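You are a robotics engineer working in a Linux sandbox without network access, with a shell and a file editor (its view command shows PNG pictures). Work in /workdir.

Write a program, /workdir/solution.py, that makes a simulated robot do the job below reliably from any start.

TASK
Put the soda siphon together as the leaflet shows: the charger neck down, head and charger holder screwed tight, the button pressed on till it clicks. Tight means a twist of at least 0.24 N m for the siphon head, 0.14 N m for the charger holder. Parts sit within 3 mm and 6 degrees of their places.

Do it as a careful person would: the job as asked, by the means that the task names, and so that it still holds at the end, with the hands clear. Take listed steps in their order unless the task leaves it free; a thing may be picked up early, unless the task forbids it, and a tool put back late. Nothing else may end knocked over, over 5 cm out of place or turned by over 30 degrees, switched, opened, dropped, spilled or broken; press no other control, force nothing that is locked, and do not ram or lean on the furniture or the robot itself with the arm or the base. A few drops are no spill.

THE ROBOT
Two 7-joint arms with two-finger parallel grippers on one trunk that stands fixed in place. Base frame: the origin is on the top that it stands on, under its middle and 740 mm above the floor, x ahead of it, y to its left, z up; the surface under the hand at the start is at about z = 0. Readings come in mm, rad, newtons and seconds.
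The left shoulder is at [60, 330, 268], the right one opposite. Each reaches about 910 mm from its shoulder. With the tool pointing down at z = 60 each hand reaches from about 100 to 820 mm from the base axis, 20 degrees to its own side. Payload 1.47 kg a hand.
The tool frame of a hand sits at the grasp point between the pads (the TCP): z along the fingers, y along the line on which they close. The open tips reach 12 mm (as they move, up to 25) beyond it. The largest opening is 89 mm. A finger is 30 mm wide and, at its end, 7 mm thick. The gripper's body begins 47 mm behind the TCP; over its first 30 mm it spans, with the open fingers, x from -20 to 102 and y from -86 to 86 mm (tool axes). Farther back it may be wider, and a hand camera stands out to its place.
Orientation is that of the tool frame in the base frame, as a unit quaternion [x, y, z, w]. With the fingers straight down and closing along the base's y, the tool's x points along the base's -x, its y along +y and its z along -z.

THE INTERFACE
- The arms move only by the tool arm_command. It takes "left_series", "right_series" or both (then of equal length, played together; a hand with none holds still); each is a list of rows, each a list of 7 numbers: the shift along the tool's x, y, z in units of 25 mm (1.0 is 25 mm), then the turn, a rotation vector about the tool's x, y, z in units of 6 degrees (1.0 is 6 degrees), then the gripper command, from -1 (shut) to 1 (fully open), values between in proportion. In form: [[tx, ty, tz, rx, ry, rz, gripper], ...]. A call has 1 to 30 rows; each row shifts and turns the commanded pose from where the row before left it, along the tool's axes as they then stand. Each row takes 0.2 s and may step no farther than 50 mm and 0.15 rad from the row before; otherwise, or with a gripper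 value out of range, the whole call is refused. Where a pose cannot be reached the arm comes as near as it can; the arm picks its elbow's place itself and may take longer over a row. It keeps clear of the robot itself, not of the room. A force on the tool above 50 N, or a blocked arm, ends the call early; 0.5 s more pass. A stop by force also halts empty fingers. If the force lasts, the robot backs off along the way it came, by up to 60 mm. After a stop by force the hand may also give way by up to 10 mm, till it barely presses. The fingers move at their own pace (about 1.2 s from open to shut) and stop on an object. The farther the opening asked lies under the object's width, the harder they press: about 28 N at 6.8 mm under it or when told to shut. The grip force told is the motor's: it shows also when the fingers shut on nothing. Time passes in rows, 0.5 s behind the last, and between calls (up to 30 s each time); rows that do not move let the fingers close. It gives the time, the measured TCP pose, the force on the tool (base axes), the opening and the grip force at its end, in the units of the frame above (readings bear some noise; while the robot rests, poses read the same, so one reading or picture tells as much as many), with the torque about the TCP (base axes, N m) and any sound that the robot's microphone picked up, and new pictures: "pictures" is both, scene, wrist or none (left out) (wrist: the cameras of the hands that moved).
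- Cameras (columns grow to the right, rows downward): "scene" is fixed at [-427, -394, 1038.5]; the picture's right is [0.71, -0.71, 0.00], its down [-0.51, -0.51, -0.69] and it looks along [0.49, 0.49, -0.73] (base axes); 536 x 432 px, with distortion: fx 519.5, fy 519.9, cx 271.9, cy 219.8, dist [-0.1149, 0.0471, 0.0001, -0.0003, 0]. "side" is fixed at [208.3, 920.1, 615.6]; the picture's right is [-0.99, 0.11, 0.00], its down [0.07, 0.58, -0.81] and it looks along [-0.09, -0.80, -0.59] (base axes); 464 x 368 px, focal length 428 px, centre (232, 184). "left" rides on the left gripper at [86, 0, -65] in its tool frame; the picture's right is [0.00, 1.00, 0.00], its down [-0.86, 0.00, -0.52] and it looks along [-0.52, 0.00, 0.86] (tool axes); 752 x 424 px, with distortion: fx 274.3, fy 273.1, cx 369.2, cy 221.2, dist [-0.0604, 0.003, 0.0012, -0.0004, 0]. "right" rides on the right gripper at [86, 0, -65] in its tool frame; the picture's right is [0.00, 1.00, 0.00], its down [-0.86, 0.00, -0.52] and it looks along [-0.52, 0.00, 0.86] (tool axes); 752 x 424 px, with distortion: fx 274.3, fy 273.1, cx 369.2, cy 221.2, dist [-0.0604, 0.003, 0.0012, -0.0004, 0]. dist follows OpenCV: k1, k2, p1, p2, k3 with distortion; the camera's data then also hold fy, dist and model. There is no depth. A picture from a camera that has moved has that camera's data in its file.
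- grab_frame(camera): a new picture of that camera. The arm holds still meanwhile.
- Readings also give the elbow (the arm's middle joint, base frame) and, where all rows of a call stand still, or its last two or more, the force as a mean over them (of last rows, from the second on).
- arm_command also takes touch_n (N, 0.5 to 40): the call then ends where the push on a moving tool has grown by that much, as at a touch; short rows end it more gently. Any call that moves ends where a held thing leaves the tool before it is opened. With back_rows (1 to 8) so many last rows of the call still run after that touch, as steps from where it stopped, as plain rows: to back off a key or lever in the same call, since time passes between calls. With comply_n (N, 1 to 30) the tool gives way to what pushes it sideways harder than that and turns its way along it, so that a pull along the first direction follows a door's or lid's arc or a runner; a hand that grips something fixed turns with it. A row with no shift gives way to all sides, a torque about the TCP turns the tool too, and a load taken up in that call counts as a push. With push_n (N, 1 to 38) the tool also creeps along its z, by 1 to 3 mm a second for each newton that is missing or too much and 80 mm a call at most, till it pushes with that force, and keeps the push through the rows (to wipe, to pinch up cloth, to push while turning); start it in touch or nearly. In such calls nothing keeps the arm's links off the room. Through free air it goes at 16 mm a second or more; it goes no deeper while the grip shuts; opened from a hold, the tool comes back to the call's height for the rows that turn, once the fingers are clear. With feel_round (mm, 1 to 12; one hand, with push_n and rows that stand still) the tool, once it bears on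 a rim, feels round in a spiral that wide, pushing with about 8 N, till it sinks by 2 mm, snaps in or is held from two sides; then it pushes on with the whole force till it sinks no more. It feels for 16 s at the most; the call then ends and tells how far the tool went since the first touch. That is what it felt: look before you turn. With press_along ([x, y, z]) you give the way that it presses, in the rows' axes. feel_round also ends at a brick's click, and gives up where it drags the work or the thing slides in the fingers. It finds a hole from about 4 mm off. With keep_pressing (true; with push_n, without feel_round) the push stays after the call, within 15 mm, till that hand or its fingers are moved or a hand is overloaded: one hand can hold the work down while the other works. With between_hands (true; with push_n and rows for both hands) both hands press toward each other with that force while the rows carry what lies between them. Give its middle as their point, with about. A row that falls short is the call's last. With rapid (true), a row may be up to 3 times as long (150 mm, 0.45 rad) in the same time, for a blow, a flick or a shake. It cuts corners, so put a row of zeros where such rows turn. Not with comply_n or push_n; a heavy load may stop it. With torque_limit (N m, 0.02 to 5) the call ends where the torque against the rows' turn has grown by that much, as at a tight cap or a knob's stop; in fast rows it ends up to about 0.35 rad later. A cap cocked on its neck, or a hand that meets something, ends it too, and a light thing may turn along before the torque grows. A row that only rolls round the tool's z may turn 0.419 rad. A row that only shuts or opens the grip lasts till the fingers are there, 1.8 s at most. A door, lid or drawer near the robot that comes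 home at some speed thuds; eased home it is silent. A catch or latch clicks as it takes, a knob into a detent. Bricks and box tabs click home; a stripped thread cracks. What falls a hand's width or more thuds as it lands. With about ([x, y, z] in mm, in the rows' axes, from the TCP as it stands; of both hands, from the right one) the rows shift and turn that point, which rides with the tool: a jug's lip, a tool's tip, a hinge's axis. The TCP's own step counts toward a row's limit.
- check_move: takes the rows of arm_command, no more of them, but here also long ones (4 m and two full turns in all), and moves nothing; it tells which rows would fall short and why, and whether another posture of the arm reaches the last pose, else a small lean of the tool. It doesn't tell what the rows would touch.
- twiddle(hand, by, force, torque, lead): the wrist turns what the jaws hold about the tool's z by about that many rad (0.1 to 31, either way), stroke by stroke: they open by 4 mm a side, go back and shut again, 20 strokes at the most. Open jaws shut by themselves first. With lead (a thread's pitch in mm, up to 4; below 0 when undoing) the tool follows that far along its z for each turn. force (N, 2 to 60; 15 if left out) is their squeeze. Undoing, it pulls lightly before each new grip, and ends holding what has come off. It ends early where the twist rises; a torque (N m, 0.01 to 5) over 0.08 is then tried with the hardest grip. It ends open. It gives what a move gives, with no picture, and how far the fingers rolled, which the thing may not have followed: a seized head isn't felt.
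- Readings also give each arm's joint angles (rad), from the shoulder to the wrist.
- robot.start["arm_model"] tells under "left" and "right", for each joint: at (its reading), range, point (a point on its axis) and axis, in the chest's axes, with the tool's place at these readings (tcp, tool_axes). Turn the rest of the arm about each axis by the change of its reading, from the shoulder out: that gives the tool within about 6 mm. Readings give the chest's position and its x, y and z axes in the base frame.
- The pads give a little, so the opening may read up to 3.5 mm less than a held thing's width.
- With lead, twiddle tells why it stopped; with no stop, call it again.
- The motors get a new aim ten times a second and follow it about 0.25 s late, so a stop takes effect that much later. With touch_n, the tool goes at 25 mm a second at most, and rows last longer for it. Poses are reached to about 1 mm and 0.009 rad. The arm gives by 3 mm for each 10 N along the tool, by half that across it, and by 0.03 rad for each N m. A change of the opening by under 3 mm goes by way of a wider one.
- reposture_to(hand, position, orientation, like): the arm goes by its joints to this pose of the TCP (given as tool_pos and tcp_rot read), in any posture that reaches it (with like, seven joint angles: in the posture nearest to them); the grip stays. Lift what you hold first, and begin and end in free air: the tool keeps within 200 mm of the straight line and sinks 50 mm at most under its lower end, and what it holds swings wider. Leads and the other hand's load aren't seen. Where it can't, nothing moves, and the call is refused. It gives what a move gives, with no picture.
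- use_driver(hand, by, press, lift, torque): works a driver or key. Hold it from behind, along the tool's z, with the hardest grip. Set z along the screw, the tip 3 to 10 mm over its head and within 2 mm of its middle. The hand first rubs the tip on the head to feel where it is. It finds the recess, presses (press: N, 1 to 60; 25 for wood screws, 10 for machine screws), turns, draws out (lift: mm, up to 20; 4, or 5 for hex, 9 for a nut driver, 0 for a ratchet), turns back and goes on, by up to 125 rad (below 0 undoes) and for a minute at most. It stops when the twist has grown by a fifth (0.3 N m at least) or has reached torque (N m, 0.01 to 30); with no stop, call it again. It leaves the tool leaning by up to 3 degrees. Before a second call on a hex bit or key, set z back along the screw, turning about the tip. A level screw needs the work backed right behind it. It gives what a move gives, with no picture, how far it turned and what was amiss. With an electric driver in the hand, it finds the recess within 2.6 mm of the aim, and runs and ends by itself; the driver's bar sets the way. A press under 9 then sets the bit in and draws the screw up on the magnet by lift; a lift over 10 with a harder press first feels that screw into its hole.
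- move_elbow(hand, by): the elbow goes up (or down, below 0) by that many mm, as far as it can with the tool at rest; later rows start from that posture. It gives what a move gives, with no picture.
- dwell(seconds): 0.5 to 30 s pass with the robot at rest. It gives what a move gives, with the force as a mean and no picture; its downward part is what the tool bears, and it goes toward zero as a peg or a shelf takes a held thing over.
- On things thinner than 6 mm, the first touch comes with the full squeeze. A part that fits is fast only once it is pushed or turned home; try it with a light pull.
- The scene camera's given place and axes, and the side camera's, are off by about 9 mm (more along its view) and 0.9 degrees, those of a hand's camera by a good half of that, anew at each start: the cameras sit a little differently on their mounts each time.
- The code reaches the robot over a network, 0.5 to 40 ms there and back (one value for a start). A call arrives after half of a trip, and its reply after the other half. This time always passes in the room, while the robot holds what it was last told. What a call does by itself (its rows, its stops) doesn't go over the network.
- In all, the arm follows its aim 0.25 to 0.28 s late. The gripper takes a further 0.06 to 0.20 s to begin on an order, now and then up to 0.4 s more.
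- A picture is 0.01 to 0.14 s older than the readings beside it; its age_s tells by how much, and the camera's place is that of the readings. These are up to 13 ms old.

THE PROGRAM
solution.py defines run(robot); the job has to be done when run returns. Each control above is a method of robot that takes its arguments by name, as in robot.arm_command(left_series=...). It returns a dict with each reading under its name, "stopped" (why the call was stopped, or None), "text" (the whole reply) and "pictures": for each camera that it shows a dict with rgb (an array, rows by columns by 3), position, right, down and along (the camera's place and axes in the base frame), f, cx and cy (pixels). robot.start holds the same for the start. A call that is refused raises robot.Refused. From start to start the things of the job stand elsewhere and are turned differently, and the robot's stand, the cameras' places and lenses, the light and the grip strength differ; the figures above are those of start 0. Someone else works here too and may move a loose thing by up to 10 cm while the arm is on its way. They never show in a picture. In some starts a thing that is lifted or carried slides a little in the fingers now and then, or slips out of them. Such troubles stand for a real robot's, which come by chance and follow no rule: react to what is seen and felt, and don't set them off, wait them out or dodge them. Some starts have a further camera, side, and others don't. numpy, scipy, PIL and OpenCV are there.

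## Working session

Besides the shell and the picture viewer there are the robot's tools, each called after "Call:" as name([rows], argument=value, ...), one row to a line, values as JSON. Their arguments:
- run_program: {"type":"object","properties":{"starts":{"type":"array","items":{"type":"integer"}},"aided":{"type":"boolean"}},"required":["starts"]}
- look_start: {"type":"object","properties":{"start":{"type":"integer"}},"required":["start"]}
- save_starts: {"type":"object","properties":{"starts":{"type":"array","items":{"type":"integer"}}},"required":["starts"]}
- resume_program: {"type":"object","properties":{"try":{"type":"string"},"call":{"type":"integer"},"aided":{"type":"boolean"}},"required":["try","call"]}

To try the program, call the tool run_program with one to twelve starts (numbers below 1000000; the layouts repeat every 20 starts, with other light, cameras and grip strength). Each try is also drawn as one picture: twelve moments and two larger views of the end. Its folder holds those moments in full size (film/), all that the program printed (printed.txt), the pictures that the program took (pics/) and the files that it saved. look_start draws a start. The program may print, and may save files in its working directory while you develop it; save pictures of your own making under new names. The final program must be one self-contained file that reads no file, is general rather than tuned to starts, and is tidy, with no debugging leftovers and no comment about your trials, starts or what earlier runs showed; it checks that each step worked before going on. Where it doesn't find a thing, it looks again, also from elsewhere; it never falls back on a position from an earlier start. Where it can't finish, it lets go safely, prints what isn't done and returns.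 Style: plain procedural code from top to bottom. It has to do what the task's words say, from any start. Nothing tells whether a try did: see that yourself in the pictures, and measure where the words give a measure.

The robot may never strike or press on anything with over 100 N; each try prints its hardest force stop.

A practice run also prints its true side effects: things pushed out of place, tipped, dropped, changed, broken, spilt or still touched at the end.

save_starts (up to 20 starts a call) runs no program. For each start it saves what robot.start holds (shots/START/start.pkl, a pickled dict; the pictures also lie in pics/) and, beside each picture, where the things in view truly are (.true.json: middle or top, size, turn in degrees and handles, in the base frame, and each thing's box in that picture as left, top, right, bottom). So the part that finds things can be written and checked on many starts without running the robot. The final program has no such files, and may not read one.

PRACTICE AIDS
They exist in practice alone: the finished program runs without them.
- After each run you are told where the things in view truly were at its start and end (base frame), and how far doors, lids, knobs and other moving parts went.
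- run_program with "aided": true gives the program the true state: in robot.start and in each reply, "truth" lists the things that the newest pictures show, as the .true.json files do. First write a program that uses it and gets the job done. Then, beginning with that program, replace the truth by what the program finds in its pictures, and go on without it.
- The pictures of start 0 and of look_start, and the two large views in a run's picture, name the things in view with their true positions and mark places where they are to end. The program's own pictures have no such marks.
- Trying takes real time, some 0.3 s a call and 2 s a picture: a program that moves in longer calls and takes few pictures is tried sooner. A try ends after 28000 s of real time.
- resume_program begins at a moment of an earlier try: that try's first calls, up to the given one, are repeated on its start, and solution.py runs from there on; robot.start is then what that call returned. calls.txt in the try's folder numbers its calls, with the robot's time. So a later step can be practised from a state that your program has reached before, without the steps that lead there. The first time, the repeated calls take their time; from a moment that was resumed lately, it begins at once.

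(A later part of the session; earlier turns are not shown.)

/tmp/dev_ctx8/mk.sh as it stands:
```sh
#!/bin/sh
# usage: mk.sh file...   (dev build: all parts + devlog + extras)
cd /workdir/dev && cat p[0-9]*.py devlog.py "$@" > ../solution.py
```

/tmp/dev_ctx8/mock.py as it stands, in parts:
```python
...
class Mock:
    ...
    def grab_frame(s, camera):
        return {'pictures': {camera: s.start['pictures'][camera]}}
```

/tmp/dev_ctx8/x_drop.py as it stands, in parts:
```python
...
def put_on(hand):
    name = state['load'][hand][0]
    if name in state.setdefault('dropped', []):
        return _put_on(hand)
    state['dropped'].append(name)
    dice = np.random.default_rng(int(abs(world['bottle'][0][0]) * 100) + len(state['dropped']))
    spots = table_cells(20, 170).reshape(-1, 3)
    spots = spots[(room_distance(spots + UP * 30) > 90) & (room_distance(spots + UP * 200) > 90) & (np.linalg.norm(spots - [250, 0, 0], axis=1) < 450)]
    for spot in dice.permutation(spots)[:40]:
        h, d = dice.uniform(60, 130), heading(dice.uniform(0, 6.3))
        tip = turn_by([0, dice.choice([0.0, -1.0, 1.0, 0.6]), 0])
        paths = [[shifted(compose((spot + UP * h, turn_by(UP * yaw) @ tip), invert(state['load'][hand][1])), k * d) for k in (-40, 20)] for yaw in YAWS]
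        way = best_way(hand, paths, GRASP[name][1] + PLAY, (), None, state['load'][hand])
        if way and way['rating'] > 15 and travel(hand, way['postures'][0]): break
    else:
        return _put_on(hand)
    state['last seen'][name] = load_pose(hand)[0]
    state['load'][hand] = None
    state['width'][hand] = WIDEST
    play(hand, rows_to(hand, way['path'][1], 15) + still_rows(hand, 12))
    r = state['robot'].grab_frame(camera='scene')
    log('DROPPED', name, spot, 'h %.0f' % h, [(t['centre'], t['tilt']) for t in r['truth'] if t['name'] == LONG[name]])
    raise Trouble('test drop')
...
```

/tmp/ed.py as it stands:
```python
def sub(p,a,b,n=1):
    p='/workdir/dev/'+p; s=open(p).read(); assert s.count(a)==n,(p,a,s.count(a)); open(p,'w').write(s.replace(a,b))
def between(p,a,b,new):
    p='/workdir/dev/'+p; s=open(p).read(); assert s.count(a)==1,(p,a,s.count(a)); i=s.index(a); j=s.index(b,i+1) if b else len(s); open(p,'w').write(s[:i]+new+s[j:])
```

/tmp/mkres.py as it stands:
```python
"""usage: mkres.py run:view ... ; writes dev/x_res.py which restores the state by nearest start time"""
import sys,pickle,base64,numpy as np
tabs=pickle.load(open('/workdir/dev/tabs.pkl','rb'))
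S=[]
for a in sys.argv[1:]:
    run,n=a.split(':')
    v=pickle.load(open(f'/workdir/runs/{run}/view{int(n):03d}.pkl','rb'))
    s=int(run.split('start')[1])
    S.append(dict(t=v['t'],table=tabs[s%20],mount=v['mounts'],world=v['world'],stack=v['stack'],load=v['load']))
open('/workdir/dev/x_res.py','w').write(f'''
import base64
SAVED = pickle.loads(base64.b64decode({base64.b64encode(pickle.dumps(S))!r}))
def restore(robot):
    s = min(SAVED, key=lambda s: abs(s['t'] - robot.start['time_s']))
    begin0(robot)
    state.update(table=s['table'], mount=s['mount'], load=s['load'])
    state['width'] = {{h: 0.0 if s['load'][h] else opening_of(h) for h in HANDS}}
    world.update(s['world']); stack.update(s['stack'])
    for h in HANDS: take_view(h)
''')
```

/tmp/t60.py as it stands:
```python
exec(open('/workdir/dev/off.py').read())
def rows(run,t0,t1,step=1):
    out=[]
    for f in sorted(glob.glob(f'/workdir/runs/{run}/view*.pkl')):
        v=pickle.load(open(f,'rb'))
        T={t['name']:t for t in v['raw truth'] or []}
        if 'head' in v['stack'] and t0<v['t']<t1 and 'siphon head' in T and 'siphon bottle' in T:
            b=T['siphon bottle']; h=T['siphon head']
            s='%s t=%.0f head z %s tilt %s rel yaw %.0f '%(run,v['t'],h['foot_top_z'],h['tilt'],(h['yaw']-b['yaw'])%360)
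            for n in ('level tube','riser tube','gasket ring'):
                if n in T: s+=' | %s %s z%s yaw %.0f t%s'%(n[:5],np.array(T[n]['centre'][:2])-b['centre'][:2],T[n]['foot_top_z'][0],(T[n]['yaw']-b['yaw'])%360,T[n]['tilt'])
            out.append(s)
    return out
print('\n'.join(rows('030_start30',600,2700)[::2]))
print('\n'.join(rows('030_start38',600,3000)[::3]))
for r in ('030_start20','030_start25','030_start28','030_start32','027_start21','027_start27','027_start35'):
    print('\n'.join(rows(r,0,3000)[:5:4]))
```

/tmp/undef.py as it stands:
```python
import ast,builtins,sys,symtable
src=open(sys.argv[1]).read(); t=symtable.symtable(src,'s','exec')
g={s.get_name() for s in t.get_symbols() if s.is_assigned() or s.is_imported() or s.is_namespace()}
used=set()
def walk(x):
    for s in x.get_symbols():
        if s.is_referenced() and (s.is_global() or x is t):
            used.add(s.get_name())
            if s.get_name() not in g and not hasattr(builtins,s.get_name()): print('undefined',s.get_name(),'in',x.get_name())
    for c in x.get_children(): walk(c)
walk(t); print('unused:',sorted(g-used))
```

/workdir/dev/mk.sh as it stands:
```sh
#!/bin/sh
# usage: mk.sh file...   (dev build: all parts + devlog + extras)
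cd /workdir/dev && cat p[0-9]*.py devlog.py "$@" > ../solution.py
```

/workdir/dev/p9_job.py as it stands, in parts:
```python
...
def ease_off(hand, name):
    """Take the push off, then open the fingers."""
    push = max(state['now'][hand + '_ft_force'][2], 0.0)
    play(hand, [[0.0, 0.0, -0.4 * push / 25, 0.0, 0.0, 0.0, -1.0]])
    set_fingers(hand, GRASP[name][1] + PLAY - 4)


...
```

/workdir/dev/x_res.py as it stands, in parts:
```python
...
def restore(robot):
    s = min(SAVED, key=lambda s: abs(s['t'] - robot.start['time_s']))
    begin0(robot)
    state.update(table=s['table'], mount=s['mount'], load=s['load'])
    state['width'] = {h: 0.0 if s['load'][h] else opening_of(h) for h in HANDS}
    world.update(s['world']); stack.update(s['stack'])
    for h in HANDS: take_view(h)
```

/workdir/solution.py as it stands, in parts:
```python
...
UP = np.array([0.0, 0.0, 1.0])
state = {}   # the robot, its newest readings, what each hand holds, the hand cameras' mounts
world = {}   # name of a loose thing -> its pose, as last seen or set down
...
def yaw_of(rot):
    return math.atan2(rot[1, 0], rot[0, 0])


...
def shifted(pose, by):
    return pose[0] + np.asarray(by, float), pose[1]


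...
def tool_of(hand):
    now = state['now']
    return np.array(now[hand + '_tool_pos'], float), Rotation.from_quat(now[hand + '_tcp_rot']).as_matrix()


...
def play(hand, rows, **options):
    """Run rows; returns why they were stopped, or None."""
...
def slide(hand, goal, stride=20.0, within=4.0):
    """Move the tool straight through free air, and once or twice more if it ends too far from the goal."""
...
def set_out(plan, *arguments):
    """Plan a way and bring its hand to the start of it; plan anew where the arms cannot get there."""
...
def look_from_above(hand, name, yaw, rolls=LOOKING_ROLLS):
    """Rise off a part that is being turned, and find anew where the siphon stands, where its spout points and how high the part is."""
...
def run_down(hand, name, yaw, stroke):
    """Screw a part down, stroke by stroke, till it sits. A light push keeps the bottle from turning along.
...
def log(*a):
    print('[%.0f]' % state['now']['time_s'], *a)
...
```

```bash
cd /workdir && grep -E "TRUTH|TRIAL|turned" runs/033_start28/printed.txt | head -30 | cut -c1-150; python /tmp/t60.py 2>&1 | cut -c1-200 | head -50
```

```text
[220] TRUTH begin [235.0, -134.0, 70.0] head z [190.0, 260.0] tilt 0 rel yaw 29
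[227] TRUTH askew [235.0, -134.0, 70.0] head z [137.0, 216.0] tilt 6 rel yaw 27
[229] TRIAL 6 0 8 short -0.07524820890034789 [-1.0, -0.5, -2.6]
[229] TRUTH down [235.0, -135.0, 71.0] head z [136.0, 210.0] tilt 3 rel yaw 27
[230] TRUTH let go [240.0, -132.0, 70.0] head z [137.0, 207.0] tilt 0 rel yaw 27
[253]   turned 2.99 of 3.00 z 213.2 [ 1.5 -0.2 10.5] T 0.05
[253] TRUTH turned [241.0, -135.0, 70.0] head z [136.0, 206.0] tilt 0 rel yaw 229
[256]   turned 3.17 of -3.29 z 214.1 [0.7 1.1 7.5] T -0.06
[256] TRUTH back [240.0, -134.0, 70.0] head z [137.0, 207.0] tilt 0 rel yaw 21
[258] TRUTH lifted [240.0, -134.0, 77.0] head z [144.0, 215.0] tilt 1 rel yaw 21
[266] TRUTH askew [231.0, -141.0, 75.0] head z [136.0, 216.0] tilt 10 rel yaw 20
[267] TRIAL 10 0 8 short 2.8662886845241644 [0.4, -0.6, -2.2]
[267] TRUTH down [231.0, -141.0, 73.0] head z [135.0, 215.0] tilt 9 rel yaw 20
[268] TRUTH let go [228.0, -143.0, 73.0] head z [136.0, 213.0] tilt 7 rel yaw 20
[285]   turned 3.00 of 3.00 z 211.1 [ 1.1  1.2 10.9] T 0.0
[285] TRUTH turned [235.0, -145.0, 70.0] head z [136.0, 207.0] tilt 1 rel yaw 297
[288]   turned 2.99 of -3.30 z 211.3 [1.6 0.2 5.5] T -0.03
[288] TRUTH back [229.0, -141.0, 70.0] head z [137.0, 207.0] tilt 0 rel yaw 29
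[289] TRUTH lifted [229.0, -141.0, 70.0] head z [146.0, 216.0] tilt 0 rel yaw 29
[297] TRUTH askew [229.0, -141.0, 70.0] head z [128.0, 216.0] tilt 10 rel yaw 29
[299] TRIAL 10 1 12 short 1.8127600048807437 [0.6, 0.7, 0.7]
[299] TRUTH down [232.0, -143.0, 71.0] head z [134.0, 210.0] tilt 3 rel yaw 30
[300] TRUTH let go [229.0, -140.0, 70.0] head z [137.0, 207.0] tilt 0 rel yaw 30
[316]   turned 3.00 of 3.00 z 210.8 [ 0.5 -0.5 11.4] T 0.0
[316] TRUTH turned [229.0, -144.0, 70.0] head z [136.0, 206.0] tilt 0 rel yaw 252
[320]   turned 2.99 of -3.30 z 211.7 [ 0.7 -1.1  5.9] T -0.08
[320] TRUTH back [231.0, -142.0, 70.0] head z [137.0, 207.0] tilt 0 rel yaw 30
[321] TRUTH lifted [231.0, -142.0, 70.0] head z [143.0, 214.0] tilt 0 rel yaw 31
[330] TRUTH askew [231.0, -142.0, 70.0] head z [129.0, 219.0] tilt 14 rel yaw 31
[331] TRIAL 14 0 12 short 1.5714210992103403 [0.1, -0.9, 2.1]
030_start30 t=684 head z [137.0, 207.0] tilt 0 rel yaw 204  | level [ 0. -1.] z108.0 yaw 334 t0 | riser [-1. -1.] z29.0 yaw 127 t0 | gaske [-1. -1.] z152.0 yaw 142 t180
030_start30 t=707 head z [137.0, 207.0] tilt 0 rel yaw 204  | level [ 0. -1.] z108.0 yaw 334 t0 | riser [-1. -1.] z29.0 yaw 127 t0 | gaske [-1. -1.] z152.0 yaw 142 t180
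030_start30 t=801 head z [137.0, 207.0] tilt 0 rel yaw 216  | level [-1. -1.] z108.0 yaw 332 t0 | riser [-2. -1.] z29.0 yaw 124 t0 | gaske [-2. -1.] z152.0 yaw 140 t180
030_start30 t=892 head z [137.0, 207.0] tilt 0 rel yaw 230  | level [ 0. -1.] z108.0 yaw 331 t0 | riser [ 0. -2.] z29.0 yaw 123 t0 | gaske [ 0. -2.] z152.0 yaw 139 t180
030_start30 t=986 head z [137.0, 207.0] tilt 0 rel yaw 239  | level [0. 0.] z108.0 yaw 329 t0 | riser [ 0. -1.] z29.0 yaw 121 t0 | gaske [ 0. -1.] z152.0 yaw 137 t180
030_start30 t=1023 head z [137.0, 207.0] tilt 0 rel yaw 239  | level [0. 0.] z108.0 yaw 329 t0 | riser [ 0. -1.] z29.0 yaw 121 t0 | gaske [ 0. -1.] z152.0 yaw 137 t180
030_start30 t=1107 head z [137.0, 207.0] tilt 0 rel yaw 251  | level [0. 0.] z108.0 yaw 327 t0 | riser [2. 0.] z29.0 yaw 118 t0 | gaske [2. 0.] z152.0 yaw 134 t180
030_start30 t=1190 head z [137.0, 207.0] tilt 0 rel yaw 260  | level [0. 1.] z108.0 yaw 326 t0 | riser [1. 1.] z29.0 yaw 116 t0 | gaske [1. 1.] z152.0 yaw 132 t180
030_start30 t=1275 head z [137.0, 207.0] tilt 0 rel yaw 271  | level [-1.  0.] z108.0 yaw 326 t0 | riser [-2.  1.] z29.0 yaw 114 t0 | gaske [-1.  1.] z152.0 yaw 131 t180
030_start30 t=1311 head z [137.0, 207.0] tilt 0 rel yaw 271  | level [-1.  0.] z108.0 yaw 326 t0 | riser [-2.  1.] z29.0 yaw 114 t0 | gaske [-1.  1.] z152.0 yaw 131 t180
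030_start30 t=1401 head z [137.0, 207.0] tilt 0 rel yaw 283  | level [ 0. -1.] z108.0 yaw 326 t0 | riser [-1. -2.] z29.0 yaw 113 t0 | gaske [-1. -2.] z152.0 yaw 130 t180
030_start30 t=1497 head z [137.0, 207.0] tilt 0 rel yaw 293  | level [0. 0.] z108.0 yaw 326 t0 | riser [-1. -1.] z29.0 yaw 112 t0 | gaske [-1. -1.] z152.0 yaw 128 t180
030_start30 t=1594 head z [137.0, 207.0] tilt 0 rel yaw 301  | level [0. 0.] z108.0 yaw 322 t0 | riser [0. 2.] z29.0 yaw 107 t0 | gaske [0. 1.] z152.0 yaw 124 t180
030_start30 t=1632 head z [137.0, 207.0] tilt 0 rel yaw 301  | level [0. 0.] z108.0 yaw 322 t0 | riser [0. 2.] z29.0 yaw 107 t0 | gaske [0. 1.] z152.0 yaw 124 t180
030_start30 t=1717 head z [137.0, 207.0] tilt 0 rel yaw 310  | level [0. 0.] z108.0 yaw 320 t0 | riser [-2.  1.] z29.0 yaw 106 t0 | gaske [-1.  1.] z152.0 yaw 123 t180
030_start30 t=1800 head z [137.0, 207.0] tilt 0 rel yaw 320  | level [0. 0.] z108.0 yaw 319 t0 | riser [-2.  0.] z29.0 yaw 104 t0 | gaske [-2.  0.] z152.0 yaw 121 t180
030_start30 t=1886 head z [137.0, 207.0] tilt 0 rel yaw 327  | level [0. 0.] z108.0 yaw 319 t0 | riser [-1.  1.] z29.0 yaw 103 t0 | gaske [-1.  1.] z152.0 yaw 119 t180
030_start30 t=1919 head z [137.0, 207.0] tilt 0 rel yaw 327  | level [0. 0.] z108.0 yaw 319 t0 | riser [-1.  1.] z29.0 yaw 103 t0 | gaske [-1.  1.] z152.0 yaw 119 t180
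030_start30 t=2009 head z [137.0, 207.0] tilt 0 rel yaw 337  | level [0. 0.] z108.0 yaw 319 t0 | riser [-1.  0.] z29.0 yaw 102 t0 | gaske [-1.  0.] z152.0 yaw 118 t180
030_start30 t=2094 head z [137.0, 207.0] tilt 0 rel yaw 349  | level [0. 0.] z108.0 yaw 319 t0 | riser [ 0. -2.] z29.0 yaw 102 t0 | gaske [ 0. -2.] z152.0 yaw 118 t180
030_start30 t=2177 head z [137.0, 207.0] tilt 0 rel yaw 1  | level [0. 0.] z108.0 yaw 319 t0 | riser [ 2. -1.] z29.0 yaw 102 t0 | gaske [ 2. -1.] z152.0 yaw 118 t180
030_start30 t=2202 head z [137.0, 207.0] tilt 0 rel yaw 1  | level [0. 0.] z108.0 yaw 319 t0 | riser [ 2. -1.] z29.0 yaw 102 t0 | gaske [ 2. -1.] z152.0 yaw 118 t180
030_start30 t=2292 head z [137.0, 207.0] tilt 0 rel yaw 11  | level [0. 0.] z108.0 yaw 319 t0 | riser [1. 2.] z29.0 yaw 102 t0 | gaske [1. 2.] z152.0 yaw 117 t180
030_start30 t=2384 head z [137.0, 207.0] tilt 0 rel yaw 16  | level [0. 0.] z108.0 yaw 318 t0 | riser [ 1. -1.] z29.0 yaw 100 t0 | gaske [ 1. -1.] z152.0 yaw 115 t180
030_start30 t=2475 head z [137.0, 207.0] tilt 0 rel yaw 27  | level [0. 0.] z108.0 yaw 318 t0 | riser [1. 0.] z29.0 yaw 99 t0 | gaske [1. 0.] z152.0 yaw 114 t180
030_start30 t=2498 head z [137.0, 207.0] tilt 0 rel yaw 27  | level [0. 0.] z108.0 yaw 318 t0 | riser [1. 0.] z29.0 yaw 99 t0 | gaske [1. 0.] z152.0 yaw 114 t180
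030_start30 t=2603 head z [128.0, 198.0] tilt 0 rel yaw 35  | level [1. 1.] z108.0 yaw 319 t0 | riser [1. 1.] z29.0 yaw 97 t0 | gaske [1. 1.] z152.0 yaw 111 t180
030_start30 t=2671 head z [128.0, 198.0] tilt 0 rel yaw 19  | level [0. 0.] z108.0 yaw 319 t0 | riser [1. 0.] z29.0 yaw 97 t0 | gaske [1. 0.] z152.0 yaw 112 t180
030_start38 t=896 head z [137.0, 207.0] tilt 0 rel yaw 286  | level [-1.  0.] z108.0 yaw 115 t0 | riser [-1. -1.] z29.0 yaw 228 t0 | gaske [-1. -1.] z152.0 yaw 85 t180
030_start38 t=998 head z [137.0, 207.0] tilt 0 rel yaw 300  | level [-1. -1.] z108.0 yaw 115 t0 | riser [-1. -2.] z29.0 yaw 228 t0 | gaske [ 0. -2.] z152.0 yaw 85 t180
030_start38 t=1093 head z [137.0, 207.0] tilt 0 rel yaw 313  | level [-1.  0.] z108.0 yaw 112 t0 | riser [-1. -1.] z29.0 yaw 225 t0 | gaske [-1. -1.] z152.0 yaw 83 t180
030_start38 t=1203 head z [137.0, 207.0] tilt 0 rel yaw 324  | level [0. 0.] z108.0 yaw 110 t0 | riser [ 1. -1.] z29.0 yaw 224 t0 | gaske [ 2. -1.] z152.0 yaw 82 t180
030_start38 t=1294 head z [137.0, 207.0] tilt 0 rel yaw 335  | level [0. 0.] z108.0 yaw 109 t0 | riser [2. 0.] z29.0 yaw 222 t0 | gaske [1. 0.] z152.0 yaw 79 t180
030_start38 t=1474 head z [137.0, 207.0] tilt 0 rel yaw 356  | level [0. 0.] z108.0 yaw 109 t0 | riser [1. 0.] z29.0 yaw 221 t0 | gaske [0. 1.] z152.0 yaw 78 t180
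030_start38 t=1502 head z [137.0, 207.0] tilt 0 rel yaw 356  | level [0. 0.] z108.0 yaw 109 t0 | riser [1. 0.] z29.0 yaw 221 t0 | gaske [0. 1.] z152.0 yaw 78 t180
030_start38 t=1681 head z [137.0, 207.0] tilt 0 rel yaw 7  | level [0. 0.] z108.0 yaw 110 t0 | riser [-1.  1.] z29.0 yaw 223 t0 | gaske [-1.  1.] z152.0 yaw 79 t180
030_start38 t=1774 head z [137.0, 207.0] tilt 0 rel yaw 17  | level [0. 0.] z108.0 yaw 108 t0 | riser [-1.  0.] z29.0 yaw 221 t0 | gaske [-1.  0.] z152.0 yaw 76 t180
030_start38 t=1885 head z [137.0, 207.0] tilt 0 rel yaw 30  | level [0. 0.] z108.0 yaw 109 t0 | riser [-1.  1.] z29.0 yaw 221 t0 | gaske [-1.  1.] z152.0 yaw 76 t180
030_start38 t=1976 head z [137.0, 207.0] tilt 0 rel yaw 38  | level [0. 0.] z108.0 yaw 108 t0 | riser [-1.  0.] z29.0 yaw 219 t0 | gaske [-2.  0.] z152.0 yaw 74 t180
030_start38 t=2093 head z [137.0, 207.0] tilt 0 rel yaw 41  | level [-1. -1.] z108.0 yaw 105 t0 | riser [0. 0.] z29.0 yaw 217 t0 | gaske [0. 0.] z152.0 yaw 72 t180
030_start38 t=2185 head z [137.0, 207.0] tilt 0 rel yaw 51  | level [ 0. -1.] z108.0 yaw 102 t0 | riser [0. 0.] z29.0 yaw 215 t0 | gaske [1. 0.] z152.0 yaw 70 t180
030_start38 t=2363 head z [137.0, 207.0] tilt 0 rel yaw 74  | level [1. 0.] z108.0 yaw 101 t0 | riser [0. 0.] z29.0 yaw 215 t0 | gaske [ 0. -1.] z152.0 yaw 70 t180
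030_start38 t=2388 head z [137.0, 207.0] tilt 0 rel yaw 74  | level [1. 0.] z108.0 yaw 101 t0 | riser [0. 0.] z29.0 yaw 215 t0 | gaske [ 0. -1.] z152.0 yaw 70 t180
030_start38 t=2582 head z [137.0, 207.0] tilt 0 rel yaw 90  | level [0. 0.] z108.0 yaw 100 t0 | riser [0. 0.] z29.0 yaw 227 t0 | gaske [ 1. -1.] z152.0 yaw 82 t180
030_start38 t=2676 head z [137.0, 207.0] tilt 0 rel yaw 102  | level [0. 0.] z108.0 yaw 99 t0 | riser [0. 1.] z29.0 yaw 226 t0 | gaske [0. 1.] z152.0 yaw 81 t180
030_start38 t=2790 head z [137.0, 207.0] tilt 0 rel yaw 112  | level [0. 0.] z108.0 yaw 98 t0 | riser [-1.  0.] z29.0 yaw 227 t0 | gaske [-1.  1.] z152.0 yaw 82 t180
030_start20 t=725 head z [137.0, 207.0] tilt 0 rel yaw 262  | level [0. 0.] z108.0 yaw 3 t0 | riser [-1. -1.] z29.0 yaw 239 t0 | gaske [-1. -1.] z152.0 yaw 38 t180
030_start20 t=824 head z [128.0, 198.0] tilt 0 rel yaw 284  | level [-1.  0.] z108.0 yaw 4 t0 | riser [0. 1.] z29.0 yaw 239 t0 | gaske [-1.  0.] z152.0 yaw 38 t180
030_start25 t=540 head z [137.0, 207.0] tilt 0 rel yaw 196  | level [ 0. -1.] z108.0 yaw 265 t0 | riser [ 0. -1.] z29.0 yaw 22 t0 | gaske [ 0. -1.] z152.0 yaw 243 t180
030_start25 t=645 head z [128.0, 198.0] tilt 0 rel yaw 220  | level [-1.  0.] z108.0 yaw 265 t0 | riser [-1.  0.] z29.0 yaw 22 t0 | gaske [-1.  0.] z152.0 yaw 244 t180
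```

```bash
cd /workdir && python /tmp/mkres.py 031_start28:28 && cat > dev/x_t2.py <<'E'
def tr(tag):
    r = state['robot'].grab_frame(camera='scene')
    T = {t['name']: t for t in r['truth']}
    if 'siphon head' in T and 'siphon bottle' in T:
        b, h = T['siphon bottle'], T['siphon head']
        log('   TRUTH', tag, b['centre'], 'tilt', b['tilt'], 'head z', h['foot_top_z'], 'rel yaw %.0f' % ((h['yaw'] - b['yaw']) % 360))
def log_call(hand):
    now = state['now']
    log('  call', np.array(now[hand + '_tool_pos']), 'z axis', 1000 * tool_of(hand)[1][:2, 2], 'yaw %.0f' % math.degrees(yaw_of(-tool_of(hand)[1])), 'F', np.array(now[hand + '_ft_force']), 'w', now[hand + '_opening'], (now['stopped'] or '')[:30])
_turn = turn
def turn(*a, **k):
    tr('before'); r = _turn(*a, **k); tr('after'); return r
def run(robot):
    restore(robot); state['save'] = False
    name = 'head'
    way = set_out(plan_screwing, name)
    hand, yaw = way['hand'], yaw_of(-way['path'][0][1])
    look_from_above(hand, name, yaw)
    run_down(hand, name, yaw, way['stroke'])
    slide(hand, shifted(tool_of(hand), 50 * UP))
    print('\n' * 3000)
E
sh dev/mk.sh x_res.py x_t2.py && python /tmp/undef.py solution.py
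```

```text
unused: ['dump', 'run', 'show', 'time']
```

Call:
resume_program(try="031_start28", call=142, aided=true)

```text
start 28: the program ran to its end; ended at 327 s after 61 calls; force stops 0; side effects: none; picture: runs/034_start28/film.png
truly, at the start (base frame, mm): siphon bottle middle [235.0, -134.0, 70.0], turned -107.0 degrees; level tube middle [319.0, -108.0, 21.0], turned 46.0 degrees; riser tube middle [174.0, 116.0, 74.0], turned -109.0 degrees; gasket ring middle [57.0, -531.0, 4.0], turned -10.0 degrees; gas charger middle [105.0, -228.0, 32.0], turned -74.0 degrees; siphon head middle [128.0, -136.0, 35.0], turned 113.0 degrees; push button middle [55.0, -708.0, 8.0], turned -102.0 degrees; charger holder middle [25.0, -445.0, 36.0], turned -135.0 degrees; soda siphon leaflet middle [482.0, -227.0, 133.0], turned -86.0 degrees; tube holder middle [174.0, 116.0, 38.0], turned -109.0 degrees
truly, at the end (base frame, mm): siphon bottle middle [241.0, -128.0, 70.0], turned 137.0 degrees; gas charger middle [105.0, -228.0, 32.0], turned -74.0 degrees; siphon head middle [214.0, -131.0, 163.0], turned -174.0 degrees; push button middle [55.0, -708.0, 8.0], turned -102.0 degrees; charger holder middle [25.0, -445.0, 36.0], turned -135.0 degrees; soda siphon leaflet middle [482.0, -227.0, 133.0], turned -86.0 degrees; tube holder middle [175.0, 117.0, 38.0], turned -109.0 degrees
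```

```bash
cd /workdir && grep -v '^$' runs/034_start28/printed.txt | cut -c1-150 | tail -75
```

```text
[230] plan_screwing head right rating 24 [ 2.14 -1.28 -0.76  2.49 -0.74  1.77 -2.14] tool z [ 0.  0. -1.]
[233]   call [ 210.  -624.1  408.4] z axis [-2.1  11.12] yaw 111 F [ 0.1  0.1 -0.4] w 45.3 
[235]   call [451.9 142.7 327.9] z axis [-155.84   52.83] yaw 165 F [ 0.4  0.2 -0.6] w 45.8 
[235]   POSTURE differs [ 0.4  -0.01  0.04  1.74  0.02  1.58  0.18] [ 0.7  -0.01 -0.26  1.74  0.02  1.58  0.17]
[238]   call [424.6 452.6 374.6] z axis [-83.08 -29.82] yaw -151 F [-1.   0.2  0.9] w 45.8 
[239]   call [208.9 623.7 409.3] z axis [ 1.97 -6.01] yaw -107 F [ 1.   0.8 -0.1] w 45.8 
[241]   call [ 282.4 -504.9  408.2] z axis [-10.07 -67.98] yaw 180 F [-0.4  0.4  0.4] w 45.3 
[243]   call [ 312.4 -395.3  381.6] z axis [ 44.99 -63.63] yaw -110 F [ 0.3  0.  -0.1] w 45.3 
[244]   call [ 312.7 -269.9  331.6] z axis [ 46.86 -17.56] yaw -37 F [-0.7  0.   0.7] w 45.3 
[246]   call [ 235.5 -134.4  264.5] z axis [ 2.06 -5.63] yaw 40 F [-0.4  0.5  0. ] w 45.3 
[247]   call [ 235.  -135.1  269.5] z axis [-2.56  1.2 ] yaw 40 F [-0.2 -1.1  0.3] w 45.3 
[248]   call [ 234.7 -135.3  269.3] z axis [-0.16  6.32] yaw 40 F [-0.8  0.5 -0.4] w 61.2 
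[251]   call [ 236.1 -133.7  270.2] z axis [ 1.06 -2.62] yaw -46 F [0.  0.5 0.3] w 61.2 
[254]   call [ 235.3 -135.2  268.9] z axis [-7.    1.71] yaw 40 F [-0.2 -0.1  0.1] w 61.2 
[254]   above bottle [ 235.86 -133.8     0.  ] 0.69 off truth [0.86 1.2  0.  ] true tilt 0 head off truth [0.16 1.04 0.2 ] yaw 1 true tilt 0
[254]   seated head [ 235.62 -133.86  138.23] 0.72 off truth [-0.08  0.98  1.23] yaw 1 true tilt 0 
[262]   call [ 235.2 -135.1  269. ] z axis [-6.32 -0.15] yaw 40 F [-0.7  0.2 -0.4] w 41.1 
[264]   call [ 236.9 -134.   213.7] z axis [-1.38  3.75] yaw 40 F [-0.4 -0.8 -0.1] w 41.1 
[265]   call [ 236.  -133.3  214.5] z axis [ 4.44 -0.52] yaw 40 F [-0.2  0.3 -0.4] w 41.1 
[266]   call [ 236.1 -133.3  214.4] z axis [ 4.44 -0.52] yaw 40 F [ 0.7 -0.8  0.4] w 25.7 
[266]   shut on head 25.7 22.7 [ 0.7 -0.8  0.4]
[267]   call [ 236.9 -132.5  214.2] z axis [7.52 2.72] yaw 40 F [-1.2 -2.9 13.2] w 25.7 
[267]    TRUTH before [236.0, -134.0, 70.0] tilt 0 head z [137.0, 208.0] rel yaw 26
[272]   call [ 237.9 -132.   211.1] z axis [15.53  7.14] yaw 90 F [1.8 1.6 8.9] w 25.7 
[272]   turned 5.40 of 5.40 z 211.1 [1.8 1.6 8.9] T 0.07
[272]    TRUTH after [239.0, -133.0, 70.0] tilt 0 head z [135.0, 205.0] rel yaw 109
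[273]   call [ 237.6 -132.5  211.1] z axis [15.54  7.12] yaw 90 F [ 1.  -0.3  5.1] w 25.7 
[275]   call [ 237.7 -132.8  211. ] z axis [15.54  7.12] yaw 90 F [-0.6 -0.4 -0.3] w 41.2 
[276]   call [ 236.5 -132.5  209. ] z axis [-9.84 -7.14] yaw 91 F [ 0.8 -0.1 -0.3] w 41.2 
[276]   call [ 237.9 -132.6  212.3] z axis [-2.83 -0.02] yaw 91 F [ 0.8  0.5 -0.6] w 41.2 
[280]   call [ 237.7 -132.   212.3] z axis [-3.26  3.06] yaw 40 F [ 0.  -0.2  0. ] w 41.2 
[281]   call [ 237.7 -132.   212.3] z axis [-1.88 -0.68] yaw 40 F [ 0.1 -0.5 -0.2] w 41.2 
[282]   call [ 237.6 -131.9  212.4] z axis [ 3.91 -4.97] yaw 40 F [ 0.4  0.1 -0.1] w 26.1 
[282]   shut on head 26.1 23.6 [ 0.4  0.1 -0.1]
[283]   call [ 238.6 -131.3  212. ] z axis [ 5.12 -2.41] yaw 40 F [-0.4 -1.7 12. ] w 26.1 
[283]    TRUTH before [239.0, -132.0, 70.0] tilt 1 head z [135.0, 205.0] rel yaw 109
[289]   call [ 239.  -130.3  207.2] z axis [ 7.08 -1.36] yaw 91 F [ 0.2 -0.8 10.6] w 25.5 
[289]   turned 5.39 of 5.40 z 207.2 [ 0.2 -0.8 10.6] T 0.07
[289]    TRUTH after [239.0, -130.0, 70.0] tilt 0 head z [132.0, 202.0] rel yaw 184
[290]   call [ 238.  -131.3  207.3] z axis [ 8.49 -2.8 ] yaw 90 F [1.1 0.5 3.1] w 25.5 
[291]   call [ 237.1 -132.5  205.1] z axis [ 2.85 -8.48] yaw 90 F [-0.2  0.  -0.3] w 41.1 
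[291]   call [ 239.3 -129.9  210. ] z axis [-1.48  7.06] yaw 91 F [-0.2 -0.2 -0.8] w 41.1 
[295]   call [ 240.1 -129.8  209.9] z axis [-3.25  3.07] yaw 40 F [0.2 0.  0.5] w 41.1 
[296]   call [ 238.4 -130.7  210.2] z axis [-3.25  3.07] yaw 40 F [-0.3  0.9  0.2] w 41.1 
[297]   call [ 238.4 -130.8  210.1] z axis [-3.25  3.07] yaw 40 F [ 0.2 -1.  -1. ] w 26.1 
[297]   shut on head 26.1 22.9 [ 0.2 -1.  -1. ]
[298]   call [ 239.6 -129.8  210. ] z axis [2.4  5.12] yaw 40 F [-0.2 -2.3 11.9] w 26.1 
[298]    TRUTH before [240.0, -130.0, 70.0] tilt 0 head z [132.0, 203.0] rel yaw 184
[303]   call [ 239.8 -128.9  205.2] z axis [7.03 4.29] yaw 91 F [ 0.1 -1.6 10.6] w 25.6 
[303]   turned 5.39 of 5.40 z 205.2 [ 0.1 -1.6 10.6] T 0.05
[303]    TRUTH after [240.0, -129.0, 70.0] tilt 0 head z [130.0, 200.0] rel yaw 258
[304]   call [ 238.8 -130.1  205.5] z axis [8.48 0.03] yaw 90 F [0.3 1.6 2.6] w 25.6 
[305]   call [ 238.2 -131.2  204.1] z axis [4.24 1.43] yaw 90 F [-0.5  0.2  0. ] w 41.2 
[306]   call [ 240.  -129.3  206.9] z axis [-1.38 -4.25] yaw 91 F [ 0.7  0.7 -0.3] w 41.2 
[310]   call [ 240.4 -127.9  206.6] z axis [-5.13  2.39] yaw 40 F [-0.2  0.3  0.3] w 41.2 
[310]   call [ 239.6 -129.1  208.2] z axis [ 3.25 -3.07] yaw 40 F [-0.1 -0.3  0.3] w 41.2 
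[312]   call [ 239.7 -129.1  208.2] z axis [ 3.25 -3.07] yaw 40 F [ 0.1 -0.9  0.1] w 26.2 
[312]   shut on head 26.2 23.3 [ 0.1 -0.9  0.1]
[313]   call [ 240.8 -128.1  207.9] z axis [5.64 2.05] yaw 40 F [-1.  -1.7 11.3] w 26.2 
[313]    TRUTH before [240.0, -129.0, 70.0] tilt 0 head z [129.0, 200.0] rel yaw 258
[318]   call [ 240.8 -127.7  203.6] z axis [7.16 0.8 ] yaw 125 F [-0.1 -1.2  1.5] w 25.4 stopped in row 21 (right hand)
[318]   turned 4.79 of 5.40 z 203.6 [-0.1 -1.2  1.5] T -0.01
[318]    TRUTH after [241.0, -129.0, 70.0] tilt 0 head z [128.0, 198.0] rel yaw 49
[320]   call [ 241.1 -127.4  203.8] z axis [5.39 1.72] yaw 125 F [-0.1  0.4 -0.6] w 25.4 
[321]   call [ 241.3 -127.4  204.9] z axis [6.3 3.5] yaw 125 F [ 0.2 -0.6  0.4] w 41.0 
[322]   call [ 240.6 -128.1  204.7] z axis [6.3 3.5] yaw 125 F [-1.1 -0.1  0.7] w 41.0 
[326]   call [ 240.2 -126.6  204.8] z axis [0. 0.] yaw 40 F [0.2 0.1 0. ] w 41.0 
[327]   call [ 240.1 -128.4  254.1] z axis [1.88 0.68] yaw 40 F [ 0.   0.3 -0.2] w 41.0 
```

```bash
cd /workdir && python - <<'E'
exec(open('/tmp/ed.py').read())
f='p9_job.py'
sub(f,'''    """Take the push off, then open the fingers."""
    push = max(state['now'][hand + '_ft_force'][2], 0.0)
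    play(hand, [[0.0, 0.0, -0.4 * push / 25, 0.0, 0.0, 0.0, -1.0]])
''','''    """Take the push off, which also lets the arm spring back sideways with the siphon; then open the fingers."""
    push = max(state['now'][hand + '_ft_force'][2], 0.0)
    play(hand, [[0.0, 0.0, -0.4 * push / 25, 0.0, 0.0, 0.0, -1.0]])
    world['bottle'] = tool_of(hand)[0] * [1, 1, 0], world['bottle'][1]
''')
E
sed "s/if name in state.setdefault('dropped', \[\]):/if name in state.setdefault('dropped', []) or name not in ('head', 'holder'):/" dev/x_drop.py > dev/x_drop2.py; grep -n dropped dev/x_drop2.py; sh dev/mk.sh x_drop2.py && python /tmp/undef.py solution.py
```

```text
5:    if name in state.setdefault('dropped', []) or name not in ('head', 'holder'):
7:    state['dropped'].append(name)
8:    dice = np.random.default_rng(int(abs(world['bottle'][0][0]) * 100) + len(state['dropped']))
unused: ['begin0', 'dump', 'run', 'show', 'time']
```

Call:
run_program(starts=[38,30,20,28,22,26,24,33], aided=true)

```text
start 38: the program ran to its end; ended at 1037 s after 560 calls; force stops 0; side effects: none; picture: runs/035_start38/film.png
truly, at the start (base frame, mm): siphon bottle middle [334.0, -496.0, 70.0], turned -6.0 degrees; level tube middle [101.0, -68.0, 21.0], turned -27.0 degrees; riser tube middle [91.0, -175.0, 74.0], turned -42.0 degrees; gasket ring middle [161.0, -371.0, 4.0], turned 43.0 degrees; gas charger middle [202.0, -12.0, 32.0], turned 143.0 degrees; siphon head middle [394.0, -205.0, 35.0], turned 128.0 degrees; push button middle [257.0, -129.0, 8.0], turned -58.0 degrees; charger holder middle [448.0, -432.0, 36.0], turned -64.0 degrees; soda siphon leaflet middle [550.0, -42.0, 133.0], turned -39.0 degrees
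truly, at the end (base frame, mm): siphon bottle middle [345.0, -503.0, 70.0], turned -116.0 degrees; level tube middle [345.0, -503.0, 129.0], turned 96.0 degrees; riser tube middle [345.0, -503.0, 97.0], turned -70.0 degrees; gas charger middle [345.0, -503.0, 206.0], turned 99.0 degrees; siphon head middle [371.0, -511.0, 163.0], turned -17.0 degrees; push button middle [384.0, -515.0, 182.0], turned -82.0 degrees; charger holder middle [345.0, -503.0, 210.0], turned 104.0 degrees

start 30: the program ran to its end; ended at 1264 s after 651 calls; force stops 0; side effects: none; picture: runs/035_start30/film.png
truly, at the start (base frame, mm): siphon bottle middle [104.0, -96.0, 70.0], turned 37.0 degrees; level tube middle [260.0, -96.0, 21.0], turned -7.0 degrees; riser tube middle [218.0, 145.0, 74.0], turned -92.0 degrees; gasket ring middle [134.0, -191.0, 4.0], turned -107.0 degrees; gas charger middle [117.0, 195.0, 32.0], turned 44.0 degrees; siphon head middle [286.0, -280.0, 35.0], turned 72.0 degrees; push button middle [187.0, -203.0, 8.0], turned 100.0 degrees; charger holder middle [30.0, -462.0, 36.0], turned 84.0 degrees; soda siphon leaflet middle [556.0, -13.0, 133.0], turned -78.0 degrees; tube holder middle [218.0, 145.0, 38.0], turned -92.0 degrees
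truly, at the end (base frame, mm): siphon bottle middle [102.0, -81.0, 70.0], turned -92.0 degrees; level tube middle [102.0, -81.0, 129.0], turned -18.0 degrees; riser tube middle [102.0, -82.0, 97.0], turned -4.0 degrees; gasket ring middle [102.0, -82.0, 156.0], turned 142.0 degrees; siphon head middle [89.0, -57.0, 163.0], turned 118.0 degrees; push button middle [83.0, -45.0, 182.0], turned 5.0 degrees; charger holder middle [102.0, -81.0, 210.0], turned -20.0 degrees

start 20: the program ran to its end; ended at 930 s after 509 calls; force stops 0; side effects: none; picture: runs/035_start20/film.png
truly, at the start (base frame, mm): siphon bottle middle [349.0, 228.0, 70.0], turned -102.0 degrees; level tube middle [99.0, 508.0, 21.0], turned 43.0 degrees; riser tube middle [205.0, 430.0, 74.0], turned -88.0 degrees; gasket ring middle [154.0, -135.0, 4.0], turned 97.0 degrees; gas charger middle [225.0, 93.0, 32.0], turned 134.0 degrees; siphon head middle [124.0, 40.0, 35.0], turned -14.0 degrees; push button middle [242.0, 266.0, 8.0], turned -56.0 degrees; charger holder middle [221.0, -6.0, 36.0], turned -15.0 degrees; soda siphon leaflet middle [513.0, 91.0, 133.0], turned -94.0 degrees
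truly, at the end (base frame, mm): siphon bottle middle [354.0, 225.0, 70.0], turned 64.0 degrees; level tube middle [355.0, 224.0, 129.0], turned 109.0 degrees; gasket ring middle [354.0, 225.0, 156.0], turned -17.0 degrees; gas charger middle [354.0, 225.0, 206.0], turned -74.0 degrees; siphon head middle [363.0, 251.0, 163.0], turned 73.0 degrees; push button middle [367.0, 264.0, 182.0], turned 27.0 degrees; charger holder middle [354.0, 225.0, 210.0], turned 83.0 degrees; tube holder middle [205.0, 430.0, 38.0], turned -88.0 degrees

start 28: the program ran to its end; ended at 1005 s after 545 calls; force stops 0; side effects: none; picture: runs/035_start28/film.png
truly, at the start (base frame, mm): siphon bottle middle [235.0, -134.0, 70.0], turned -107.0 degrees; level tube middle [319.0, -108.0, 21.0], turned 46.0 degrees; riser tube middle [174.0, 116.0, 74.0], turned -109.0 degrees; gasket ring middle [57.0, -531.0, 4.0], turned -10.0 degrees; gas charger middle [105.0, -228.0, 32.0], turned -74.0 degrees; siphon head middle [128.0, -136.0, 35.0], turned 113.0 degrees; push button middle [55.0, -708.0, 8.0], turned -102.0 degrees; charger holder middle [25.0, -445.0, 36.0], turned -135.0 degrees; soda siphon leaflet middle [482.0, -227.0, 133.0], turned -86.0 degrees; tube holder middle [174.0, 116.0, 38.0], turned -109.0 degrees
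truly, at the end (base frame, mm): siphon bottle middle [241.0, -128.0, 70.0], turned 98.0 degrees; level tube middle [241.0, -128.0, 129.0], turned 91.0 degrees; riser tube middle [241.0, -129.0, 97.0], turned 135.0 degrees; gasket ring middle [241.0, -129.0, 156.0], turned -28.0 degrees; gas charger middle [241.0, -127.0, 206.0], turned 46.0 degrees; siphon head middle [217.0, -114.0, 163.0], turned 151.0 degrees; push button middle [205.0, -108.0, 182.0], turned 59.0 degrees; charger holder middle [241.0, -128.0, 210.0], turned 21.0 degrees

start 22: the program ran to its end; ended at 1235 s after 709 calls; force stops 0; side effects: none; picture: runs/035_start22/film.png
truly, at the start (base frame, mm): siphon bottle middle [228.0, 177.0, 70.0], turned -151.0 degrees; level tube middle [172.0, 333.0, 21.0], turned -21.0 degrees; riser tube middle [374.0, 468.0, 74.0], turned -155.0 degrees; gasket ring middle [91.0, 88.0, 4.0], turned 73.0 degrees; gas charger middle [444.0, 305.0, 32.0], turned -38.0 degrees; siphon head middle [-111.0, -77.0, 35.0], turned -78.0 degrees; push button middle [135.0, 219.0, 8.0], turned 85.0 degrees; charger holder middle [-121.0, 245.0, 36.0], turned 143.0 degrees; tube holder middle [374.0, 468.0, 38.0], turned -155.0 degrees; soda siphon leaflet middle [467.0, 40.0, 133.0], turned -147.0 degrees
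truly, at the end (base frame, mm): siphon bottle middle [233.0, 204.0, 70.0], turned 164.0 degrees; level tube middle [232.0, 204.0, 129.0], turned -103.0 degrees; riser tube middle [232.0, 204.0, 97.0], turned -159.0 degrees; gasket ring middle [233.0, 203.0, 156.0], turned 89.0 degrees; gas charger middle [233.0, 204.0, 206.0], turned 171.0 degrees; siphon head middle [238.0, 231.0, 163.0], turned 79.0 degrees; push button middle [241.0, 244.0, 182.0], turned -45.0 degrees; charger holder middle [233.0, 204.0, 210.0], turned -87.0 degrees; tube holder middle [374.0, 468.0, 38.0], turned -155.0 degrees

start 26: the program ran to its end; ended at 1654 s after 958 calls; force stops 0; side effects: none; picture: runs/035_start26/film.png
truly, at the start (base frame, mm): siphon bottle middle [23.0, 200.0, 70.0], turned -179.0 degrees; level tube middle [416.0, 676.0, 21.0], turned 11.0 degrees; riser tube middle [479.0, 470.0, 74.0], turned -150.0 degrees; gasket ring middle [239.0, 323.0, 4.0], turned 87.0 degrees; gas charger middle [334.0, 295.0, 32.0], turned 118.0 degrees; siphon head middle [1.0, -154.0, 35.0], turned -33.0 degrees; push button middle [328.0, 496.0, 8.0], turned 144.0 degrees; charger holder middle [106.0, 110.0, 36.0], turned -170.0 degrees; soda siphon leaflet middle [419.0, 96.0, 133.0], turned -125.0 degrees
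truly, at the end (base frame, mm): siphon bottle middle [1.0, 178.0, 70.0], turned -114.0 degrees; riser tube middle [1.0, 179.0, 97.0], turned -37.0 degrees; gasket ring middle [2.0, 180.0, 156.0], turned 2.0 degrees; gas charger middle [1.0, 178.0, 206.0], turned 4.0 degrees; siphon head middle [-9.0, 153.0, 163.0], turned -112.0 degrees; push button middle [-14.0, 140.0, 182.0], turned 73.0 degrees; charger holder middle [1.0, 178.0, 210.0], turned 23.0 degrees

start 24: the program ran to its end; ended at 1083 s after 568 calls; force stops 0; side effects: none; picture: runs/035_start24/film.png
truly, at the start (base frame, mm): siphon bottle middle [157.0, 119.0, 70.0], turned 24.0 degrees; level tube middle [192.0, 319.0, 21.0], turned -85.0 degrees; riser tube middle [315.0, 558.0, 74.0], turned -72.0 degrees; gasket ring middle [189.0, -246.0, 4.0], turned -137.0 degrees; gas charger middle [86.0, 523.0, 32.0], turned 153.0 degrees; siphon head middle [275.0, 332.0, 35.0], turned 82.0 degrees; push button middle [360.0, 108.0, 8.0], turned -136.0 degrees; charger holder middle [335.0, -120.0, 36.0], turned 110.0 degrees; soda siphon leaflet middle [561.0, 197.0, 133.0], turned -109.0 degrees; tube holder middle [315.0, 558.0, 38.0], turned -72.0 degrees
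truly, at the end (base frame, mm): siphon bottle middle [173.0, 108.0, 70.0], turned -16.0 degrees; level tube middle [173.0, 108.0, 129.0], turned -147.0 degrees; gasket ring middle [174.0, 108.0, 156.0], turned 162.0 degrees; gas charger middle [174.0, 108.0, 206.0], turned -18.0 degrees; siphon head middle [146.0, 108.0, 163.0], turned 180.0 degrees; push button middle [132.0, 108.0, 182.0], turned 34.0 degrees; charger holder middle [173.0, 108.0, 210.0], turned -144.0 degrees; tube holder middle [315.0, 558.0, 38.0], turned -72.0 degrees

start 33: the program ran to its end; ended at 916 s after 508 calls; force stops 0; side effects: none; picture: runs/035_start33/film.png
truly, at the start (base frame, mm): siphon bottle middle [249.0, 425.0, 70.0], turned -12.0 degrees; level tube middle [280.0, 286.0, 21.0], turned 6.0 degrees; riser tube middle [471.0, 448.0, 74.0], turned -135.0 degrees; gasket ring middle [153.0, -25.0, 4.0], turned 13.0 degrees; gas charger middle [545.0, 580.0, 32.0], turned 166.0 degrees; siphon head middle [-121.0, 133.0, 35.0], turned 123.0 degrees; push button middle [118.0, 78.0, 8.0], turned 127.0 degrees; charger holder middle [131.0, 178.0, 36.0], turned -64.0 degrees; soda siphon leaflet middle [477.0, 4.0, 133.0], turned -152.0 degrees; tube holder middle [471.0, 448.0, 38.0], turned -135.0 degrees
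truly, at the end (base frame, mm): siphon bottle middle [256.0, 426.0, 70.0], turned -27.0 degrees; level tube middle [256.0, 426.0, 129.0], turned -104.0 degrees; riser tube middle [256.0, 427.0, 97.0], turned 131.0 degrees; gasket ring middle [256.0, 427.0, 156.0], turned 18.0 degrees; gas charger middle [256.0, 426.0, 206.0], turned 32.0 degrees; siphon head middle [248.0, 452.0, 163.0], turned 107.0 degrees; push button middle [244.0, 465.0, 182.0], turned 134.0 degrees; charger holder middle [256.0, 426.0, 210.0], turned 32.0 degrees
```

```bash
cd /workdir; for s in 38 30 20 28 22 26 24 33; do echo "=== $s"; grep -E "DROPPED|binds|Trouble|heard: (thud|pop|crack)|screwed|assembled|Stopped|At the end|While|lowered h" runs/035_start$s/printed.txt | cut -c1-170; done
```

```text
=== 38
[220]   call right [261.5  54.8 163.1] F [-0.7 -0.4 -0.3] Tz -0.03 w 88.9 0.1  ['heard: thud']
[220] DROPPED head [222.51  91.11   0.  ] h 123 [([357.0, -47.0, 18.0], 90)]
Trouble: test drop.
[421]   lowered head short 0.9 aside [-0.27 -0.23] [ 1.  -0.1  1.1] 
The head is screwed on with 0.39 N m.
[707] DROPPED holder [108.25 114.43   0.  ] h 80 [([101.0, 136.0, 36.0], 0)]
Trouble: test drop.
[792]   lowered holder short -0.7 aside [ 1.25 -0.09] [ 0.1 -0.2  0. ] 
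The holder is screwed on with 0.23 N m.
The siphon is assembled.
=== 30
[203]   call left [ 143.9 -126.2  230.8] F [-0.8 -0.2  0. ] Tz -0.03 w 0.2 20.7 stopped (left hand): the held thing left the tool; the commanded pose is now the measured 
Trouble: the gasket left the fingers.
[311] DROPPED head [560.29 317.62   0.  ] h 99 [([459.0, 381.0, 18.0], 90)]
Trouble: test drop.
Trouble: the head left the fingers.
Trouble: the head left the fingers.
[563]   lowered head short 0.7 aside [ 1.31 -0.78] [ 0.5  0.7 -0.4] 
The head is screwed on with 0.38 N m.
[843] DROPPED holder [ 395.59 -220.96    0.  ] h 75 [([246.0, -4.0, 18.0], 90)]
Trouble: test drop.
Trouble: the holder left the fingers.
[1021]   lowered holder short 0.8 aside [0.02 0.77] [0.2 0.8 0.6] 
The holder is screwed on with 0.23 N m.
The siphon is assembled.
=== 20
[205] DROPPED head [ 222.5 -282.5    0. ] h 111 [([372.0, -304.0, 35.0], 0)]
Trouble: test drop.
[308]   lowered head short 0.4 aside [ 0.09 -0.58] [-0.5  0.   0.1] 
The head is screwed on with 0.37 N m.
[630]   call left [134.1 -91.2 160. ] F [ 0.8 -0.4 -1.2] Tz 0.0 w 88.6 0.0  ['heard: thud']
[630] DROPPED holder [122.5 -82.5   0. ] h 108 [([162.0, -94.0, 18.0], 90)]
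Trouble: test drop.
[703]   lowered holder short 0.1 aside [-0.21  0.74] [ 0.6 -0.3 -0.3] 
The holder is screwed on with 0.24 N m.
The siphon is assembled.
=== 28
[234] DROPPED head [322.5 137.5   0. ] h 62 [([256.0, 6.0, 18.0], 90)]
Trouble: test drop.
[343]   lowered head short 2.1 aside [-0.98 -0.04] [ 0.2 -0.3 -0.1] 
The head is screwed on with 0.41 N m.
[680] DROPPED holder [342.5 177.5   0. ] h 95 [([323.0, 200.0, 18.0], 90)]
Trouble: test drop.
[767]   lowered holder short -0.9 aside [-0.29  0.99] [ 1.2 -0.3  1.4] 
The holder is screwed on with 0.22 N m.
The siphon is assembled.
=== 22
[226]   call right [ 167.1 -115.8  165.2] F [-0.1 -0.5 -0.2] Tz -0.02 w 88.9 0.0  ['heard: thud']
[226] DROPPED head [ 214.3  -157.44    0.  ] h 124 [([9.0, -109.0, 18.0], 90)]
Trouble: test drop.
[332]   lowered head short 0.3 aside [-0.6  -0.11] [-0.7 -0.5  0.9] 
The head is screwed on with 0.38 N m.
[692] DROPPED holder [ 115.68 -114.15    0.  ] h 110 [([97.0, -96.0, 18.0], 90)]
Trouble: test drop.
Trouble: the bottle is not where it was.
[891]   lowered holder short -0.5 aside [-0.6   0.91] [-1.2 -0.5 -0.9] 
Trouble: the right hand fell short.
The holder is screwed on with 0.28 N m.
The siphon is assembled.
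=== 26
[235] DROPPED head [ 210.87 -259.8     0.  ] h 62 [([65.0, -182.0, 18.0], 90)]
Trouble: test drop.
[442]   lowered head short 0.4 aside [-0.72  1.4 ] [-0.5  0.9 -0.9] 
The head binds; turning it back.
The head binds; turning it back.
The head binds; turning it back.
The head binds; turning it back.
Trouble: the head does not screw down.
Trouble: the head did not come tight.
The head is screwed on with 0.39 N m.
[1296] DROPPED holder [151.34  79.11   0.  ] h 71 [([255.0, 244.0, 18.0], 90)]
Trouble: test drop.
[1386]   lowered holder short 10.7 aside [-0.76  1.26] [ 0.3 -0.7 -0.7] 
[1396]   lowered holder short -0.0 aside [ 0.78 -0.65] [ 0.6 -0.2  1.7] 
The holder is screwed on with 0.28 N m.
The siphon is assembled.
=== 24
[246] DROPPED head [305.59 220.18   0.  ] h 116 [([450.0, 345.0, 18.0], 90)]
Trouble: test drop.
Trouble: the head left the fingers.
[452]   lowered head short 1.2 aside [-0.54 -1.12] [-0.9 -0.1 -0.7] 
The head is screwed on with 0.38 N m.
[782]   call left [333.3 -44.8 157.6] F [0.3 0.6 0.7] Tz 0.02 w 88.6 0.0  ['heard: thud, thud']
[782] DROPPED holder [287.51   0.01   0.  ] h 123 [([353.0, -222.0, 18.0], 90)]
Trouble: test drop.
[871]   lowered holder short -0.3 aside [ 1.   -0.46] [ 0.5 -1.2  0.5] 
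The holder is screwed on with 0.23 N m.
The siphon is assembled.
=== 33
[212] DROPPED head [559.48 308.95   0.  ] h 126 [([624.0, 316.0, 35.0], 0)]
Trouble: test drop.
[294]   lowered head short -0.6 aside [ 0.91 -1.18] [-0.2 -0.8  1. ] 
The head is screwed on with 0.46 N m.
[603] DROPPED holder [ 225.75 -344.53    0.  ] h 78 [([222.0, -340.0, 36.0], 0)]
Trouble: test drop.
[700]   lowered holder short 10.2 aside [ 0.89 -0.33] [-0.8  0.4  1.1] 
[708]   lowered holder short -0.4 aside [-0.48 -0.72] [-0.6 -0.8  0.9] 
The holder is screwed on with 0.24 N m.
The siphon is assembled.
```

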